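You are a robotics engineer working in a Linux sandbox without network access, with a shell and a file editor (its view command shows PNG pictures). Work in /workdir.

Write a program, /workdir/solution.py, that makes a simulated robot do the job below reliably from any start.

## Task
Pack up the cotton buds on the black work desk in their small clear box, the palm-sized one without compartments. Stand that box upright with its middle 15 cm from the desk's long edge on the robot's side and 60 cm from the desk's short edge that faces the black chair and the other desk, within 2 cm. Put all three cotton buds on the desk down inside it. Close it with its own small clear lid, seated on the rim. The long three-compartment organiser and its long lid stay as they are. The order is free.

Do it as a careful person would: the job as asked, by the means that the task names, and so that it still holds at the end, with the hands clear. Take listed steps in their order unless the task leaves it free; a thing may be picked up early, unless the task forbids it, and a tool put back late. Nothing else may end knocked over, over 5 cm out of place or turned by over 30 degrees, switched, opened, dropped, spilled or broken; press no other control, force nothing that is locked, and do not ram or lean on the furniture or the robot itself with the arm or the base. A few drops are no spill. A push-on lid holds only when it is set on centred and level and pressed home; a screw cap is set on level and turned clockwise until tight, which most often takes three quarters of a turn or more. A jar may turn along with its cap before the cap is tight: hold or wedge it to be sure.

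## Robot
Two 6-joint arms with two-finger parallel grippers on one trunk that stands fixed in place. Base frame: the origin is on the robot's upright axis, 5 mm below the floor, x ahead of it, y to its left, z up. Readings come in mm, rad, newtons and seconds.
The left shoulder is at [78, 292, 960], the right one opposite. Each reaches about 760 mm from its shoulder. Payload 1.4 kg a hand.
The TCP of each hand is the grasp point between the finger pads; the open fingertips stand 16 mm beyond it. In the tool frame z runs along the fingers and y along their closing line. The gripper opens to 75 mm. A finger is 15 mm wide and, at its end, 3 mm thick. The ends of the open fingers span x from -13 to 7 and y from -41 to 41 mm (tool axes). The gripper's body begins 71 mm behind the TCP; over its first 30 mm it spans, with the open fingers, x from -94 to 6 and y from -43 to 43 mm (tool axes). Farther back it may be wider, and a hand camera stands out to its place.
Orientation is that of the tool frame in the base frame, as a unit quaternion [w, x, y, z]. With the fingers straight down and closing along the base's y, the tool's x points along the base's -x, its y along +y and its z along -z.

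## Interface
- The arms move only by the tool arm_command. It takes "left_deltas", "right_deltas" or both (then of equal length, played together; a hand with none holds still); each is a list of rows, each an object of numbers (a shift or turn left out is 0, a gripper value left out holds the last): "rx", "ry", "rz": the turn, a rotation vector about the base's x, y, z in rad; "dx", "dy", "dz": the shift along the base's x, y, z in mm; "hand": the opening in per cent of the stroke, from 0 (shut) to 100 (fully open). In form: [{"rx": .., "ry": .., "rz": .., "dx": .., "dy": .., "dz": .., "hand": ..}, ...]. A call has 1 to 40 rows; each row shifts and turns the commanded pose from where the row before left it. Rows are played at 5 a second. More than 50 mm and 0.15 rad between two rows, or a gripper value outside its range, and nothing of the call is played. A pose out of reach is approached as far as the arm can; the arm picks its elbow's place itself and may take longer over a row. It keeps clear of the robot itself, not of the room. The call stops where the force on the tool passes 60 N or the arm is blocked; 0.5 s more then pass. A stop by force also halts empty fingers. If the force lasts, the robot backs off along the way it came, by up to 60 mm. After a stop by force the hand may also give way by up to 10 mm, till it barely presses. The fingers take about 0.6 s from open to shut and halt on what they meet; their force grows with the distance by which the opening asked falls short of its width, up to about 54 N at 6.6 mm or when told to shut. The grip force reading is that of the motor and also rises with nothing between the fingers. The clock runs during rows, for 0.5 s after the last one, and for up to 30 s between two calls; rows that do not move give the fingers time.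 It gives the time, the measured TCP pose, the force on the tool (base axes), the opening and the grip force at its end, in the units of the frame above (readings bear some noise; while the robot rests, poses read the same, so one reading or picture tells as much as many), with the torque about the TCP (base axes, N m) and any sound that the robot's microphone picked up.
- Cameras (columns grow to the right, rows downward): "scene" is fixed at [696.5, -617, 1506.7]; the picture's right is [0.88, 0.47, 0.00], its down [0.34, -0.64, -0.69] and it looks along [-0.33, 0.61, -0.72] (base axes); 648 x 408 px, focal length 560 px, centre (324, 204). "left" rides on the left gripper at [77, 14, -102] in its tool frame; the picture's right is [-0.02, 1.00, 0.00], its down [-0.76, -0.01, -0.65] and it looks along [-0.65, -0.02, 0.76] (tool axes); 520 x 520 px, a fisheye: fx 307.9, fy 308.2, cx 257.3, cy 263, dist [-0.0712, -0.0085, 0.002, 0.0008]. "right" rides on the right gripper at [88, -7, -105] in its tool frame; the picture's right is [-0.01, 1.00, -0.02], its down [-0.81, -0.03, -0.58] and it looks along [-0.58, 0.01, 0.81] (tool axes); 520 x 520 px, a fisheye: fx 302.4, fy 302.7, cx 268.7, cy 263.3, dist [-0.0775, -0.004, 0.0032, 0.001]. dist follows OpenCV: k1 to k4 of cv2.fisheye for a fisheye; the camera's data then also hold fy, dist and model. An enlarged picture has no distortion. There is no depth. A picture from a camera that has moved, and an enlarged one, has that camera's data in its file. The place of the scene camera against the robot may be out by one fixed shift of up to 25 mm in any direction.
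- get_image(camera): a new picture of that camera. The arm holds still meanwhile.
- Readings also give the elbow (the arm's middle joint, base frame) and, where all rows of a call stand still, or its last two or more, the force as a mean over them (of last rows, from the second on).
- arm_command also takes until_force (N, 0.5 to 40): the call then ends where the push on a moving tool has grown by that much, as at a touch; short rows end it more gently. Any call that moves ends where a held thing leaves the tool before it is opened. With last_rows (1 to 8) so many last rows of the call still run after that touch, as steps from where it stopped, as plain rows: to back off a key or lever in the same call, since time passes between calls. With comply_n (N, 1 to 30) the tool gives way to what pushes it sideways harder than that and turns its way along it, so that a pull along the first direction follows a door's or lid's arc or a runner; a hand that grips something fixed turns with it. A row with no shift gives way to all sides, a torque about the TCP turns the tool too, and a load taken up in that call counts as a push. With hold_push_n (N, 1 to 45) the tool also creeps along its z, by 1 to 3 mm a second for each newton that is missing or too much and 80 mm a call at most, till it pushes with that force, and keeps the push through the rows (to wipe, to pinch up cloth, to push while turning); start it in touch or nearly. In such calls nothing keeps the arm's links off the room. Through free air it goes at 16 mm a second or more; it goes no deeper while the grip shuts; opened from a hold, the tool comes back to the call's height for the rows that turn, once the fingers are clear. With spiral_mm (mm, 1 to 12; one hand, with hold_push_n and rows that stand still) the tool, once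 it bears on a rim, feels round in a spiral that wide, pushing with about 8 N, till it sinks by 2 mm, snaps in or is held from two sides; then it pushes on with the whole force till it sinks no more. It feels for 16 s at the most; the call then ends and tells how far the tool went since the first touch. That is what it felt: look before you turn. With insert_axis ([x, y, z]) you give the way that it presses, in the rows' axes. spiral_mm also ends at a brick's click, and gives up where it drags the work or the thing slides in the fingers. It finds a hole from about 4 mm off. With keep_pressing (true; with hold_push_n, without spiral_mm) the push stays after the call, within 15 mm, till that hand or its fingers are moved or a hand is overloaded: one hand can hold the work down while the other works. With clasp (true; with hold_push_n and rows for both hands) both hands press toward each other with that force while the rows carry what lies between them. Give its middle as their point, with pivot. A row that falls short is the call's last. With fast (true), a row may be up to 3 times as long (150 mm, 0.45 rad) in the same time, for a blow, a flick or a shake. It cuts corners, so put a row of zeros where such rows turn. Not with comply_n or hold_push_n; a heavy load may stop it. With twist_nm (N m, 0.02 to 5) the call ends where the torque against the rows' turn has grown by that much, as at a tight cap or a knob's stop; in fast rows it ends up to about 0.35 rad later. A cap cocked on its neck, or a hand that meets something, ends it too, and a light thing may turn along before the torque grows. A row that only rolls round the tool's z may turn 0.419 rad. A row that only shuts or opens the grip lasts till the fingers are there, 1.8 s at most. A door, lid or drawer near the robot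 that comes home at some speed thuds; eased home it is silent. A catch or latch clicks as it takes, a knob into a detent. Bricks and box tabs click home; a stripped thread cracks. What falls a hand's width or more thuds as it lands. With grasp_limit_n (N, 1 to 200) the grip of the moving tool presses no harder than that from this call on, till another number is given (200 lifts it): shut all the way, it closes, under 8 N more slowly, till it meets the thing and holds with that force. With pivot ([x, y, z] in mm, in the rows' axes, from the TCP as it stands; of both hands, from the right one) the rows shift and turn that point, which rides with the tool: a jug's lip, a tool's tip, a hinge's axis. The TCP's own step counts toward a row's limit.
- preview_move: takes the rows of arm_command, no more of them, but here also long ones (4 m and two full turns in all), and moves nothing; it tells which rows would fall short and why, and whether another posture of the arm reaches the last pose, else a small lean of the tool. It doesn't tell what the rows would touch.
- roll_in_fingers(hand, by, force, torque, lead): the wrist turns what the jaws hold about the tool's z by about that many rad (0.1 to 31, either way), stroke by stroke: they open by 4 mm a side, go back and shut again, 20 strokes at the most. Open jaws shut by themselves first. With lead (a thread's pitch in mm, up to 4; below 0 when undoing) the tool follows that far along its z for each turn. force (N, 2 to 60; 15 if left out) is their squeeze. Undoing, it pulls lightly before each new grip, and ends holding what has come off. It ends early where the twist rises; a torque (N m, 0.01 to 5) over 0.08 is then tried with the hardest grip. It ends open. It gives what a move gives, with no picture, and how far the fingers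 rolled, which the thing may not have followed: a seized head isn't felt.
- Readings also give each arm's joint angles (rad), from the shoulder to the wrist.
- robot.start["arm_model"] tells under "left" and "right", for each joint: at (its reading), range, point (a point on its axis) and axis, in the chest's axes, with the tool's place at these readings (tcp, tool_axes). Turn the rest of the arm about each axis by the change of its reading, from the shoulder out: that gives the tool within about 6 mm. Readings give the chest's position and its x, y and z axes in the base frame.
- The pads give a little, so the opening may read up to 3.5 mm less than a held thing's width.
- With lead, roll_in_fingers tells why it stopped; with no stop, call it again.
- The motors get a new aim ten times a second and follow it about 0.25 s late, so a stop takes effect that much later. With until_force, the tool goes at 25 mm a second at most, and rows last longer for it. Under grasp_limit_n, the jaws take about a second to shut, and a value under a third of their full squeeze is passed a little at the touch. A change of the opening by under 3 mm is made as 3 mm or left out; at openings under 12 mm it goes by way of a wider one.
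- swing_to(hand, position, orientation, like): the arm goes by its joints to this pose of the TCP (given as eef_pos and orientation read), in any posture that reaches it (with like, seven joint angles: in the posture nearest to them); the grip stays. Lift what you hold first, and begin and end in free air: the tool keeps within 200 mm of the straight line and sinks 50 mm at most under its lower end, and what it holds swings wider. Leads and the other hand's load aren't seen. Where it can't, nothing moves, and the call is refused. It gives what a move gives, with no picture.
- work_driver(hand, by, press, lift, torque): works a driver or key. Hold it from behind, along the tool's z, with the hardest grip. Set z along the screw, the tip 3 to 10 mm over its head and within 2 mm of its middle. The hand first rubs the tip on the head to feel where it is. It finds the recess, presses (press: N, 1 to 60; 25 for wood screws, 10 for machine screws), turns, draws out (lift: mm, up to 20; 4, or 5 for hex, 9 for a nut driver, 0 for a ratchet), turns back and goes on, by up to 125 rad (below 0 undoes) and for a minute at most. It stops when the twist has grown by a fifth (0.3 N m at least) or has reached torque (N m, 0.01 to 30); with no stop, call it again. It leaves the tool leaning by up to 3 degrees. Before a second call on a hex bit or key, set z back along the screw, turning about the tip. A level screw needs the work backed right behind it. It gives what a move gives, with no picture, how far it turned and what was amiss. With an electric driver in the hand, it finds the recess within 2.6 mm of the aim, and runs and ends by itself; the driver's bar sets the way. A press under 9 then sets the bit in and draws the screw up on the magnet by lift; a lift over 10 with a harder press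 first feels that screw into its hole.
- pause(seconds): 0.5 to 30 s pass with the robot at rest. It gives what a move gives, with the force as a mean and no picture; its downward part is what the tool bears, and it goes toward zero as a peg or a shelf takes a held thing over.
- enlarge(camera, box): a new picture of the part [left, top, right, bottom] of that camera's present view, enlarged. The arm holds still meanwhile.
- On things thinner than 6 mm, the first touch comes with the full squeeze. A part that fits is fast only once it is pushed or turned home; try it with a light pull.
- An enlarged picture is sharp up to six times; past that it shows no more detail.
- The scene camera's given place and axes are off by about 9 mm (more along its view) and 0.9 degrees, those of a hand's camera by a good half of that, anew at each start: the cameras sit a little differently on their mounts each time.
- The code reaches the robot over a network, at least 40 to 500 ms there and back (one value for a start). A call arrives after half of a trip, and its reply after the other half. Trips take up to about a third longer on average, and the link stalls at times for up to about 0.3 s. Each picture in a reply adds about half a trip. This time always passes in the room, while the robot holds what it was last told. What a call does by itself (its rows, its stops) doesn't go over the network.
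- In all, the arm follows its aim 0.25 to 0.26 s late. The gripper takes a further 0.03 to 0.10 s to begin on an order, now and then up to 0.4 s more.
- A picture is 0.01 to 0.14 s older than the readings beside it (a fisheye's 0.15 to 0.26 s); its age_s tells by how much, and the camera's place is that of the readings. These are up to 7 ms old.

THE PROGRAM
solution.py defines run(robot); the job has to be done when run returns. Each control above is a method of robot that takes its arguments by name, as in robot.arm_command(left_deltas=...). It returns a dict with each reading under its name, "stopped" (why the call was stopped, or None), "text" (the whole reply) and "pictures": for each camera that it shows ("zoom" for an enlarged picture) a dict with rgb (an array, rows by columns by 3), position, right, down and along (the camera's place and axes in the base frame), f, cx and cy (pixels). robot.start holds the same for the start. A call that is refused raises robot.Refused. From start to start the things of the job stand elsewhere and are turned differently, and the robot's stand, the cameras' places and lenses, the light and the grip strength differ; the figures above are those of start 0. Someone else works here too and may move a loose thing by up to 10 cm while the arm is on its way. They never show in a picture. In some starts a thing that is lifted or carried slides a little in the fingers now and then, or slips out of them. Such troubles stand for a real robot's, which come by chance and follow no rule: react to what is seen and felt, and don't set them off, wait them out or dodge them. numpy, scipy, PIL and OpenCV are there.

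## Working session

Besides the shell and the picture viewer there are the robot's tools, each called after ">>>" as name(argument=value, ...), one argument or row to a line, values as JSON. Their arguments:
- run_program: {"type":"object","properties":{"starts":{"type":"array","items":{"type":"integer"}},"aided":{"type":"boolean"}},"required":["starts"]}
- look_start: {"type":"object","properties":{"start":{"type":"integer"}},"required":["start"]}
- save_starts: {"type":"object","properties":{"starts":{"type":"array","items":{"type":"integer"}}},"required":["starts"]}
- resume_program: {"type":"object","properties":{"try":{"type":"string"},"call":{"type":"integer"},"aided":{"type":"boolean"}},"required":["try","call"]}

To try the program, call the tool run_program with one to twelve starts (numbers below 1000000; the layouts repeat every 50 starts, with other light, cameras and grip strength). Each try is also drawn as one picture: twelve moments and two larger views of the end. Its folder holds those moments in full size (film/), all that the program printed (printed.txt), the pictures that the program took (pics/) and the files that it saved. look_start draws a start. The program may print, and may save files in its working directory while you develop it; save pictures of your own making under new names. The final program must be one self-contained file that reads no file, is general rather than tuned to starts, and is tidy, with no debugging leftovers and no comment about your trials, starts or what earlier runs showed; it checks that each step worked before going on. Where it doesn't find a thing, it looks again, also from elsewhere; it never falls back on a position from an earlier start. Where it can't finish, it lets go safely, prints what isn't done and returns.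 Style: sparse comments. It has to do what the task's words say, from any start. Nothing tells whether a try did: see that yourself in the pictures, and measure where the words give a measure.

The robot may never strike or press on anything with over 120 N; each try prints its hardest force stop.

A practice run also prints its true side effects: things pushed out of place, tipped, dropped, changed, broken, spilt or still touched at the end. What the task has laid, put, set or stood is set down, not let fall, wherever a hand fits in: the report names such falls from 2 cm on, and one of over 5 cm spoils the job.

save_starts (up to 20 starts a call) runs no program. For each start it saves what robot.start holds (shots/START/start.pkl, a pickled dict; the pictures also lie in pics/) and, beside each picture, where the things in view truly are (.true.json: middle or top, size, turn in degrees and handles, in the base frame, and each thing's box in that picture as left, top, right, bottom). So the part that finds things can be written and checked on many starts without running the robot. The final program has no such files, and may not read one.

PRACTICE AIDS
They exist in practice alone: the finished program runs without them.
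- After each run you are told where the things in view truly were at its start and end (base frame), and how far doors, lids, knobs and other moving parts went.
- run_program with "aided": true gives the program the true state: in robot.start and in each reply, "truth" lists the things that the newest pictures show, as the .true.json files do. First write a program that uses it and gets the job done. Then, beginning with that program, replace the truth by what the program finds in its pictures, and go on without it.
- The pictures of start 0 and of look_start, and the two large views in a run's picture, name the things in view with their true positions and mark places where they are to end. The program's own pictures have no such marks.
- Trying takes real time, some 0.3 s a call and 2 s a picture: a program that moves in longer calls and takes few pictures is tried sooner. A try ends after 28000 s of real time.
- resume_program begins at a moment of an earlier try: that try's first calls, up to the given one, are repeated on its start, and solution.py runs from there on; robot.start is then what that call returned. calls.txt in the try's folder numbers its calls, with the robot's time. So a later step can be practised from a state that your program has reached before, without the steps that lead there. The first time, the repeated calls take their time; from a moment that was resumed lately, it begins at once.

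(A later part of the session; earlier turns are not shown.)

```bash
cd /workdir && wc -l dev/*.py | tail -40 && cat dev/job.py
```

```text
    13 dev/e15.py
    20 dev/e16.py
    30 dev/e17.py
    28 dev/e18.py
    29 dev/e19.py
    29 dev/e2.py
    17 dev/e20.py
    26 dev/e21.py
    48 dev/e22.py
    28 dev/e23.py
     5 dev/e24.py
    16 dev/e25.py
    25 dev/e26.py
    22 dev/e27.py
     5 dev/e28.py
    30 dev/e29.py
    32 dev/e3.py
    30 dev/e4.py
    57 dev/e5.py
    44 dev/e6.py
    17 dev/e7.py
    47 dev/e8.py
    31 dev/e9.py
    18 dev/final.py
    49 dev/geo.py
   485 dev/job.py
   418 dev/job38.py
   429 dev/job47.py
   476 dev/job53.py
   451 dev/job55.py
   466 dev/job58.py
   477 dev/job65.py
     1 dev/old.py
    44 dev/rec.py
    13 dev/stop.py
  1489 dev/tidy61.py
   406 dev/vis.py
   260 dev/world.py
    41 dev/x.py
  6799 total
from world import *  #dev


SLOTS = (10., -10., 0.)
PRESS = 45.
CLEAR_OF_BODY = 395.
FINGER_ROOM = list(product((-8, 8, 24), (-48, -38, 38, 48), [0]))
FAR_EDGE, TIPPED = np.array([43., 0., -19.]), 1.02


def over(T, height, pitch):
    """Tool pose with the fingertips that high over the thing at T, closing across it, leaning toward its x."""
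    R = T[:3, :3] @ rot((0, -pitch, 0)) @ DOWN
    return frame(R, apply(T, (-4, 0, height)) - R @ TIP)


def best_place(places, cost):
    place = min(places, key=cost, default=None)
    if place is None:
        raise GiveUp('there is no free place within reach')
    return place


class Job(World):
    def __init__(self, robot):
        super().__init__(robot)
        self.held = self.lost_at = self.worker = self.brought_to = None
        self.blind_spots, self.pressed = [], False
        self.misses = self.remedies = 0

    def persist(self, step, tries):
        """Repeats the step till it reports its aim as reached."""
        trouble = 'it took too many tries'
        for _ in range(tries):
            try:
                self.put_back()
                if step():
                    return
            except Setback as setback:
                trouble = setback
                dbg('SETBACK', setback)
        raise GiveUp(trouble)

    def survey(self):
        for arm in self.arms:
            for turn in (0, 0.3, -0.3):
                arm.go(frame(rot(UP * turn) @ rot((0, -1.1, 0)) @ DOWN, (480, arm.side * 330, 1100)), 950)
                if arm.calibrate():
                    break
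            arm.park()
        self.find(BOX)
        self.acquaint(self.nearest(self.place('box')[:3, 3]))
        self.measure_desk()
        self.find(LID)
        return True

    def acquaint(self, arm):
        if arm not in self.studied:
            if not self.study(arm, BOX):
                self.find(BOX)
                raise Setback('the box was moved')
            self.studied.append(arm)

    def spots(self):
        corner = self.place('corner')
        grid = [corner @ flat(x, y, 0, 0) for x in range(70, 215, 20) for y in range(200, 900, 20)]
        return [T for T in grid if T[0, 3] > CLEAR_OF_BODY + 20]

    def is_cramped(self, T):
        """Whether a box at T is too near the robot's body or the desk's edge for its lid to be nudged."""
        return T[0, 3] < CLEAR_OF_BODY or (inv(self.place('corner')) @ T)[0, 3] < 45

    def pitch_for(self, arm, *places, pitches=(0.1, 0.2, 0.3)):
        """The least lean with which the arm can hold a box or lid at all the places, or None."""
        return next((p for p in pitches if all(arm.reaches(over(arm.facing(T), 30, p)) for T in places)), None)

    def crowding(self, shell, start, end):
        """Cost of the other things' nearness to the shell's straight way and to its end."""
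        other = mate(shell)
        points = np.vstack([apply(self.place(other.name), other.footprint)]
                           + [apply(T, np.linspace(*BUD_ENDS, 5)) for T in self.buds])
        gaps = np.array([shell.gap(T, points) for T in straight(start, end, 15)])
        return 15 * max(0, 45 - gaps[-1]) + 8 * np.maximum(0, 12 - gaps).sum()

    def drag(self, P, to):
        """Slides the thing whose top is at P till that point is over to, pressing with the shut fingertips."""
        to = np.r_[to[:2], P[2]]
        for tilt, roll, arm in product(np.arange(0.1, 0.75, 0.1), ROLLS, self.arms):
            R = arm.leaning(P, tilt, roll)
            start, end = (frame(R, Q - R @ TIP) for Q in (P, to))
            if arm.reaches(start) and arm.reaches(end):
                break
        else:
            raise GiveUp('a thing lies out of reach')
        dbg('DRAG', arm.name, tilt, roll, P[:2], to[:2])
        self.move(arm, shifted(start, 10 * UP), 0, within=2)
        arm.shift(-24 * UP, 3)
        end = arm.as_read(end)
        arm.play(straight(arm.aim, shifted(end, -14 * UP), 8))
        for _ in range(8):
            miss = (end - arm.reading)[:3, 3] * (1, 1, 0)
            dbg('   miss', miss, arm.force)
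            if np.linalg.norm(miss) < 3:
                break
            arm.shift(miss, 4)
        arm.shift((arm.reading - arm.aim)[:3, 3] * (1, 1, 0), 6)
        arm.lift(25)
        show()

    def fetch(self, shell, arm):
        """Drags the shell toward a free place where the arm can grasp it."""
        T = self.place(shell.name)
        ends = [flat(*S[:3, 3], yaw_of(T)) for S in self.spots() if 330 < arm.distance(S[:3, 3]) < 480]
        end = best_place(ends, lambda S: np.linalg.norm(S - T) + self.crowding(shell, T, S))
        P, way = T[:3, 3] + FLOOR * UP, (end - T)[:3, 3]
        if shell is LID:
            # The fingertips creep over the lid as they pull it, and would flip it at its edge.
            behind = np.clip(660 - arm.distance(P), -14, 14)
            way *= min(1, 2.6 * (24 + behind) / np.linalg.norm(way))
            P = T[:3, 3] + LID.size[2] * UP - behind * unit(way)
        self.drag(P, P + way)
        self.assume(shell, shifted(T, 0.9 * way))

    def close_on(self, arm, width, force):
        """Shuts the fingers on a thing that wide; where they drag on the desk, the hand eases off."""
        self.held = arm, arm.pose, min(arm.width, STROKE)
        for _ in range(3):
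            with suppress(Setback):
                arm.grip(0, force)
            if arm.width < width + 2:
                break
            dbg('EASE', arm.width)
            arm.shift(5 * UP)

    def let_go(self, arm, opening):
        arm.grip(opening)
        self.held = None
        arm.lift(35)

    def put_back(self):
        """Sets what a hand may still hold down where it was taken up."""
        if self.held:
            arm, origin, opening = self.held
            arm.lift(max(0, origin[2, 3] + 32 - arm.pose[2, 3]))
            arm.go(shifted(origin, 6 * UP), origin[2, 3] + 40)
            arm.shift(-6 * UP, 2)
            self.let_go(arm, opening)

    def confirm(self, arm, shell):
        """Takes a last look from close by. Where that failed before though the shell was there, it needn't succeed."""
        P = self.place(shell.name)[:3, 3]
        if not self.sight(arm, shell) and all(np.linalg.norm(P - Q) > 8 for Q in self.blind_spots):
            self.blind_spots.append(P)
            raise Setback(f'the {shell.name} was moved')

    def take(self, shell, arm, pitch):
        """Grasps the shell across its width and returns its pose in the tool's frame."""
        on_box = shell is LID and self.lid_raised
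        self.move(arm, over(arm.facing(self.place(shell.name)), 45, pitch), STROKE)
        if not on_box:
            self.confirm(arm, shell)
        T, other = arm.facing(self.place(shell.name)), mate(shell)
        if not on_box and other.gap(self.place(other.name), apply(T, FINGER_ROOM)) < 2:
            self.fetch(LID, self.locate(LID))
            raise Setback('the lid lay too near the box')
        arm.go(over(T, shell.size[2] + 6, pitch), within=1.2)
        arm.shift(-(shell.size[2] + (6 if on_box else 8)) * UP, 2)
        if (left := apply(inv(T) @ arm.pose, TIP)[2]) > 4 and arm.force[2] < 7:
            dbg('   lower', left)
            arm.shift(-min(left, 9) * UP, 2)
        self.close_on(arm, shell.size[1], 12)
        dbg('TAKE', shell.name, arm.name, pitch, arm.width, untwist(inv(T) @ arm.pose)[:3], arm.force)
        if abs(arm.width - shell.size[1] + 1) > 3:
            self.let_go(arm, STROKE)
            raise Setback(f'the fingers missed the {shell.name}')
        return inv(arm.pose) @ T

    def bring_box(self, *users):
        """Carries the box to a free place that is handy for these arms, and within the first one's reach."""
        def cost(start, end):
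            stretch = max(380, *(user.distance(end[:3, 3]) for user in users))
            return stretch + 0.3 * np.linalg.norm(end[:3, 3] - self.goal) + self.crowding(BOX, start, end)
        self.locate(BOX)
        T = self.place('box')
        arm = users[0] if self.pitch_for(users[0], T) else self.nearest(T[:3, 3])
        if not self.pitch_for(arm, T):
            self.fetch(BOX, arm)
        else:
            self.acquaint(arm)
            spots = sorted((S for S in self.spots() if np.linalg.norm(S - T) > 15), key=lambda S: cost(S, S))
            spots = islice((S for S in spots if self.pitch_for(arm, T, S) and self.pitch_for(users[0], S)), 25)
            end = best_place(spots, lambda S: cost(T, S))
            dbg('BRING', arm.name, users[0].name, T[:2, 3], end[:2, 3])
            grasp = self.take(BOX, arm, self.pitch_for(arm, T, end))
            tool = shifted(arm.facing(end), 6 * UP) @ inv(grasp)
            try:
                arm.lift(12)
                arm.go(tool, step=20)
                arm.shift(-14 * UP, 2)
            finally:
                self.assume(BOX, arm.pose @ grasp)
            self.let_go(arm, STROKE)
        show()
        self.locate(BOX)

    def bud_grasp(self, arm, bud):
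        """The bud's pose as the fingers will take it and their pitch, as upright as the reach allows, or None."""
        options = product(np.arange(0.15, 0.6, 0.1), (0, .15, -.15, .3, -.3), (0, .2, -.2), (0, np.pi))
        for pitch, side, slack, end in sorted(options, key=lambda o: o[0] + 2 * abs(o[1]) + 2 * abs(o[2])):
            T = arm.facing(bud) @ flat(0, 0, 0, end + slack) @ frame(rot((side, 0, 0)))
            if arm.reaches(over(T, 15, pitch)) and arm.reaches(over(arm.facing(self.place('box')), 30, pitch)):
                return T, pitch
        return None

    def pick_bud(self, arm, bud):
        """Grasps and lifts the bud; returns its pose in the tool's frame."""
        plan = self.bud_grasp(arm, bud)
        if plan is None or self.misses and arm.distance(bud[:3, 3]) > 560:
            P, inward = bud[:3, 3] - 2 * UP, arm.near_side(bud) * bud[:3, 1]
            self.misses = 0
            self.drag(P - 14 * inward, P + 60 * inward)
            raise Setback('a bud lay out of reach')
        T, pitch = plan
        depth = 12 + 12 * pitch + 20 * abs(T[2, 1]) + 3 * (self.misses % 3)
        self.misses += 1
        opening = 13 if BOX.gap(self.place('box'), [bud[:3, 3]]) < 22 else 22
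        dbg('PICK', arm.name, pitch, np.degrees(untwist(inv(arm.facing(bud)) @ T)[3:]))
        self.move(arm, shifted(over(T, -2, pitch), 35 * UP), opening)
        seen = self.sight_bud(arm, bud, 20)
        if seen is not None:
            if abs(seen[:2, 0] @ bud[:2, 0]) < 0.99:
                raise Setback('a bud was moved')
            T = frame(T[:3, :3], seen[:3, 3])
        self.move(arm, shifted(over(T, -2, pitch), 8 * UP), within=1.5)
        arm.shift(-depth * UP, 2)
        dbg('   down', untwist(inv(over(T, -2, pitch)) @ arm.pose)[:3], arm.force)
        self.close_on(arm, 4, 16)
        arm.lift(22)
        dbg('   width', arm.width); show('cotton bud')
        return self.centre_bud(arm, inv(over(np.eye(4), -2, pitch)))

    def centre_bud(self, arm, grasp):
        """Corrects the grasp by where the held bud's near end is seen."""
        T = arm.pose @ grasp
        offset = bud_offset(arm.look(apply(T, [(-50, 0, 0), (-10, 0, 0)]), 10), T)
        dbg('   end', offset)
        if offset is None or offset < -4 and arm.width < 0.3:
            raise Setback('the bud is not in the fingers')
        return grasp @ flat(offset, 0, 0, 0)

    def approach_box(self, arm, grasp, ahead, aside, height):
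        """Brings the held thing beside the box and returns the box's pose as seen from there."""
        box = arm.facing(self.place('box'))
        arm.go(box @ flat(ahead, aside * arm.near_side(box), height, 0) @ inv(grasp))
        self.confirm(arm, BOX)
        return arm.facing(self.place('box'))

    def lay_bud(self, arm, grasp):
        taken = apply(inv(arm.facing(self.place('box'))), np.reshape([T[:3, 3] for T in self.packed], (-1, 3)))[:, 1]
        slot = max(SLOTS, key=lambda y: abs(taken - y).min(initial=99))
        T = self.approach_box(arm, grasp, 0, 55, 22) @ flat(-1.5, slot, 26, 0)
        grasp = self.centre_bud(arm, grasp)
        arm.go(T @ inv(grasp), arm.pose[2, 3] + 26, within=1.2)
        arm.shift(-24 * UP, 3)
        dbg('   in', untwist(inv(T) @ arm.pose @ grasp)[:3], arm.force)
        if (arm.pose @ grasp)[2, 3] > self.desk + 15:
            raise Setback('the bud did not go into the box')
        self.packed.append(T)
        self.let_go(arm, 13)

    def fill_box(self):
        """Puts one more bud in; true once all three are seen to lie in the box."""
        sticking_out = self.count_packed(self.worker)
        if len(self.packed) == 3:
            return True
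        if not sticking_out and len(self.buds) < 3 - len(self.packed):
            self.find_buds(3 - len(self.packed), self.lost_at)
        buds = sticking_out or self.buds
        if not buds:
            raise GiveUp('a bud was not found')
        box = self.place('box')
        pairs = [(arm, k) for k, bud in enumerate(buds) for arm in self.arms
                 if arm.distance(bud[:3, 3]) < 500 or arm is self.nearest(bud[:3, 3])]
        arm, k = min(pairs, key=lambda p: p[0].distance(buds[p[1]][:3, 3]) + 999 * (not self.pitch_for(p[0], box)))
        if not self.pitch_for(arm, box) or not sticking_out and BOX.gap(box, [buds[k][:3, 3]]) < 11:
            self.worker = None
            self.bring_box(arm, *self.arms)
            return False
        self.acquaint(arm)
        bud = buds.pop(k)
        self.worker, self.lost_at = arm, bud[:3, 3]
        if not sticking_out:
            bud = self.inspect_bud(arm, bud)
        grasp = self.pick_bud(arm, bud)
        try:
            self.lay_bud(arm, grasp)
        finally:
            self.lost_at = arm.pose[:3, 3]
        self.misses = 0
        return False

    def inspect_bud(self, arm, bud):
        for roll in ROLLS:
            if self.peer(bud[:3, 3], 220, roll, arm) and (seen := self.sight_bud(arm, bud, 35)) is not None:
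                return seen
        if (seen := self.sight_bud(self.overview(), bud, 35)) is None:
            raise Setback('a bud was moved')
        return seen

    def centre_lid(self, arm, grasp):
        """Corrects the grasp by how the lid is seen to sit between the fingers."""
        view, spread = arm.look(apply(grasp, LID.points), 12, arm.eye_mount), (6, 1, 5, .01, .06, .01)
        starts = [fit_shell(view, LID, grasp @ flat(x, 0, -2, 0), spread)[0] for x in (-7, 0, 7)]
        seen, _, score = max((fit_shell(view, LID, T, spread) for T in starts), key=lambda fit: fit[2])
        dbg('HELD', score, untwist(inv(grasp) @ seen) * (1, 1, 1, 57, 57, 57))
        if arm.width < LID.size[1] - 5:
            raise Setback('the lid is not in the fingers')
        return seen if score > 0.3 else grasp

    def lay_lid(self, arm):
        """Lays the lid on the rim, a little toward the arm, so that two sides of its skirt drop past the walls."""
        grasp = self.take(LID, arm, self.pitch_for(arm, self.place('lid'), self.place('box')) or 0.35)
        self.lid_lifted, self.worker = True, arm
        arm.lift(max(12, self.desk + 26 - (arm.pose @ grasp)[2, 3]))
        box = self.approach_box(arm, grasp, 15, 84, 30)
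        grasp = self.centre_lid(arm, grasp)
        arm.go(box @ flat(-3.5, 3.5 * arm.near_side(box), 24, 0) @ inv(grasp), arm.pose[2, 3] + 16, within=1.2)
        arm.shift(-5 * UP, 2)
        self.assume(LID, arm.pose @ grasp)
        dbg('ON', untwist(inv(box) @ arm.pose @ grasp) * (1, 1, 1, 57, 57, 57), arm.force)
        self.let_go(arm, STROKE)
        rel(self, 'FREE')
        self.remedies = 0
        self.nudge_lid(arm.near_side(box) * box[:3, 1])

    def nudge_lid(self, side):
        """Pushes the lid from that side till its skirt bears on the wall, which centres it.
        The push is brisk, so that the light box stays behind for that long."""
        lid = self.place('lid')
        P = np.r_[lid[:2, 3], self.desk + 11] + side * (LID.size[:2] @ abs(side @ lid[:3, :2]) / 2 + 70)
        self.pressed = False
        for arm, pitch in product(sorted(self.arms, key=lambda arm: arm is not self.worker), np.arange(0.1, 0.65, 0.1)):
            across = arm.facing(flat(*P, np.arctan2(side[0], -side[1])))
            R = rot(0.25 * np.cross(UP, side)) @ over(across, 0, pitch)[:3, :3]
            start = frame(R, P - R @ TIP)
            if arm.reaches(start) and arm.reaches(shifted(start, -110 * side)):
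                self.move(arm, start, 0, within=2.5)
                self.assume(LID, shifted(lid, -42 * side))
                self.assume(BOX, shifted(self.place('box'), -30 * side))
                arm.play([shifted(arm.aim, -way * side) for way in (55, 110, 110)], fast=True)
                dbg('   pushed', arm.name, pitch, apply(arm.pose, TIP)[2] - self.desk)
                arm.shift(22 * side + 8 * UP, 5)
                arm.shift(40 * UP)
                rel(self, 'NUDGE')
                return
        dbg('NUDGE unreachable')

    def free_lid(self, arm):
        """Frees a lid that is wedged toward the arm: tips the box by it onto its far edge and leans on it."""
        def tipped(T, angle):
            return T @ frame(rot((0, angle, 0)), FAR_EDGE) @ frame(p=-FAR_EDGE) @ inv(grasp)
        grasp = self.take(LID, arm, 0.7)
        arm.grip(0, 25)
        lid = arm.pose @ grasp
        ends = [shifted(frame(lid[:3, :3], S[:3, 3]), 20 * UP, turn * UP)
                for S in self.spots() for turn in np.arange(-1.2, 1.3, 0.4)]
        ends.sort(key=lambda T: np.linalg.norm(difference(T, lid) * (1, 1, 1, 0, 0, 70)))
        end = next((T for T in ends if arm.reaches(tipped(T, 0)) and arm.reaches(tipped(T, TIPPED))), None)
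        if end is not None:
            dbg('TIP', difference(end, lid))
            arm.play(straight(arm.aim, arm.as_read(end @ inv(grasp)), 8))
            self.assume(LID, arm.pose @ grasp)
            arm.aim = arm.reading
            way = [tipped(arm.aim @ grasp, angle) for angle in np.linspace(0, TIPPED, 18)]
            arm.play(way + way[-1:])
            state(self, 'TIPPED', arm)  #dbg
            start = arm.pose
            for _ in range(9):
                if (arm.pose - start)[:3, 3] @ end[:3, 0] < 7 and arm.force[2] < 35:
                    way += arm.strained(1.3 * end[:3, 0] - 5 * UP, 2)
                    arm.play(way[-2:] + way[-1:])
                    state(self, 'PUSHED', arm)  #dbg
            arm.play(way[::-1])
        self.let_go(arm, STROKE)
        rel(self, 'FREED')

    def press_lid(self, arm):
        lid = arm.facing(self.place('lid'))
        T = flat(*lid[:2, 3], self.desk, yaw_of(lid))
        self.move(arm, over(T, 38, self.pitch_for(arm, T) or 0.45), 30, within=2)
        arm.shift(-18 * UP, 4)
        way = [arm.aim] + arm.strained(-PRESS * UP)
        self.pressed = True
        with suppress(Setback):
            arm.play(way + way[-1:] * 2 + way[::-1])
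        dbg('PRESS', untwist(inv(T) @ arm.pose)[:3], arm.force)
        arm.lift(25)
        rel(self, 'PRESSED')

    def cover_box(self):
        """Takes the next step toward getting the lid off the desk and onto the box."""
        arm, self.worker = self.nearest(self.place('lid')[:3, 3]), None
        if self.lid_raised:
            self.fetch(LID, arm)
            return
        if not self.fill_box():
            return
        box = self.place('box')
        if not self.pitch_for(arm, box):
            self.bring_box(arm)
        elif self.is_cramped(box) or arm.distance(box[:3, 3]) > 440 and self.brought_to is not arm:
            self.bring_box(arm)
            self.brought_to = arm
        elif arm not in self.studied:
            self.acquaint(arm)
        elif not self.pitch_for(arm, self.place('lid'), box):
            self.fetch(LID, arm)
        else:
            self.lay_lid(arm)

    def close_box(self):
        """Takes the next step toward a closed box; true once the lid is pressed home and seen to be seated."""
        arm = self.locate(LID, self.worker if self.lid_lifted else None)
        if self.lid_rest[2, 3] < SEATED - 3:
            self.cover_box()
            return False
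        askew = self.lid_rest[2, 2] < 0.99
        if not askew:
            self.assume(BOX, self.place('lid'), 5)
        if not self.pitch_for(arm, self.place('box')):
            self.fetch(LID, arm)
            return False
        seated, low_ends, low_sides = self.lie_of_lid(arm)
        if seated and self.pressed:
            return True
        self.remedies += 1
        wedged = not low_sides and any(end @ arm.facing(self.place('lid'))[:3, 0] < 0 for end in low_ends)
        if not seated and self.is_cramped(shifted(self.place('box'), (20, 0, 0))):
            self.fetch(LID, arm)
        elif not seated and (askew or self.remedies % 3 == 0 or not low_ends + low_sides):
            self.lay_lid(arm)
        elif low_ends and low_sides:
            self.nudge_lid(*(low_sides if self.remedies % 3 == 1 else low_ends))
        else:
            if wedged and self.remedies > 3 and self.remedies % 3 == 1:
                self.free_lid(arm)
            elif not seated:
                self.nudge_lid(*low_ends, *low_sides)
            self.press_lid(self.locate(LID, arm))
        return False

    def place_box(self):
        """Slides the closed box toward its goal; true once it is seen to stand there."""
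        self.locate(LID)
        if self.lid_rest[2, 3] < SEATED - 3:
            self.persist(self.close_box, 24)
        P = self.place('lid')[:3, 3]
        dbg('GOAL', P - self.goal, err(self, None))
        if np.linalg.norm((P - self.goal)[:2]) < 6:
            return True
        self.drag(P + LID.size[2] * UP, self.goal)
        self.assume(LID, frame(self.place('lid')[:3, :3], self.goal))
        return False

    def retire(self):
        for step in (self.put_back, self.left.park, self.right.park):
            for _ in range(3):
                with suppress(Setback):
                    step()


def run(robot):
    job = Job(robot)
    steps = [(job.survey, 4, 'finding the box, its lid and its place'), (job.fill_box, 16, 'putting the buds in'),
             (job.close_box, 24, 'closing the box'), (job.place_box, 6, 'standing the box at its place')]
    try:
        while steps:
            job.persist(*steps[0][:2])
            steps.pop(0)
    except Exception as reason:
        import traceback; dbg(traceback.format_exc())  #dbg
        print(f'Stopped, as {reason}. Not done:', '; '.join(name for *_, name in steps))
    finally:
        job.retire()
    verdict(job)  #dbg
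```

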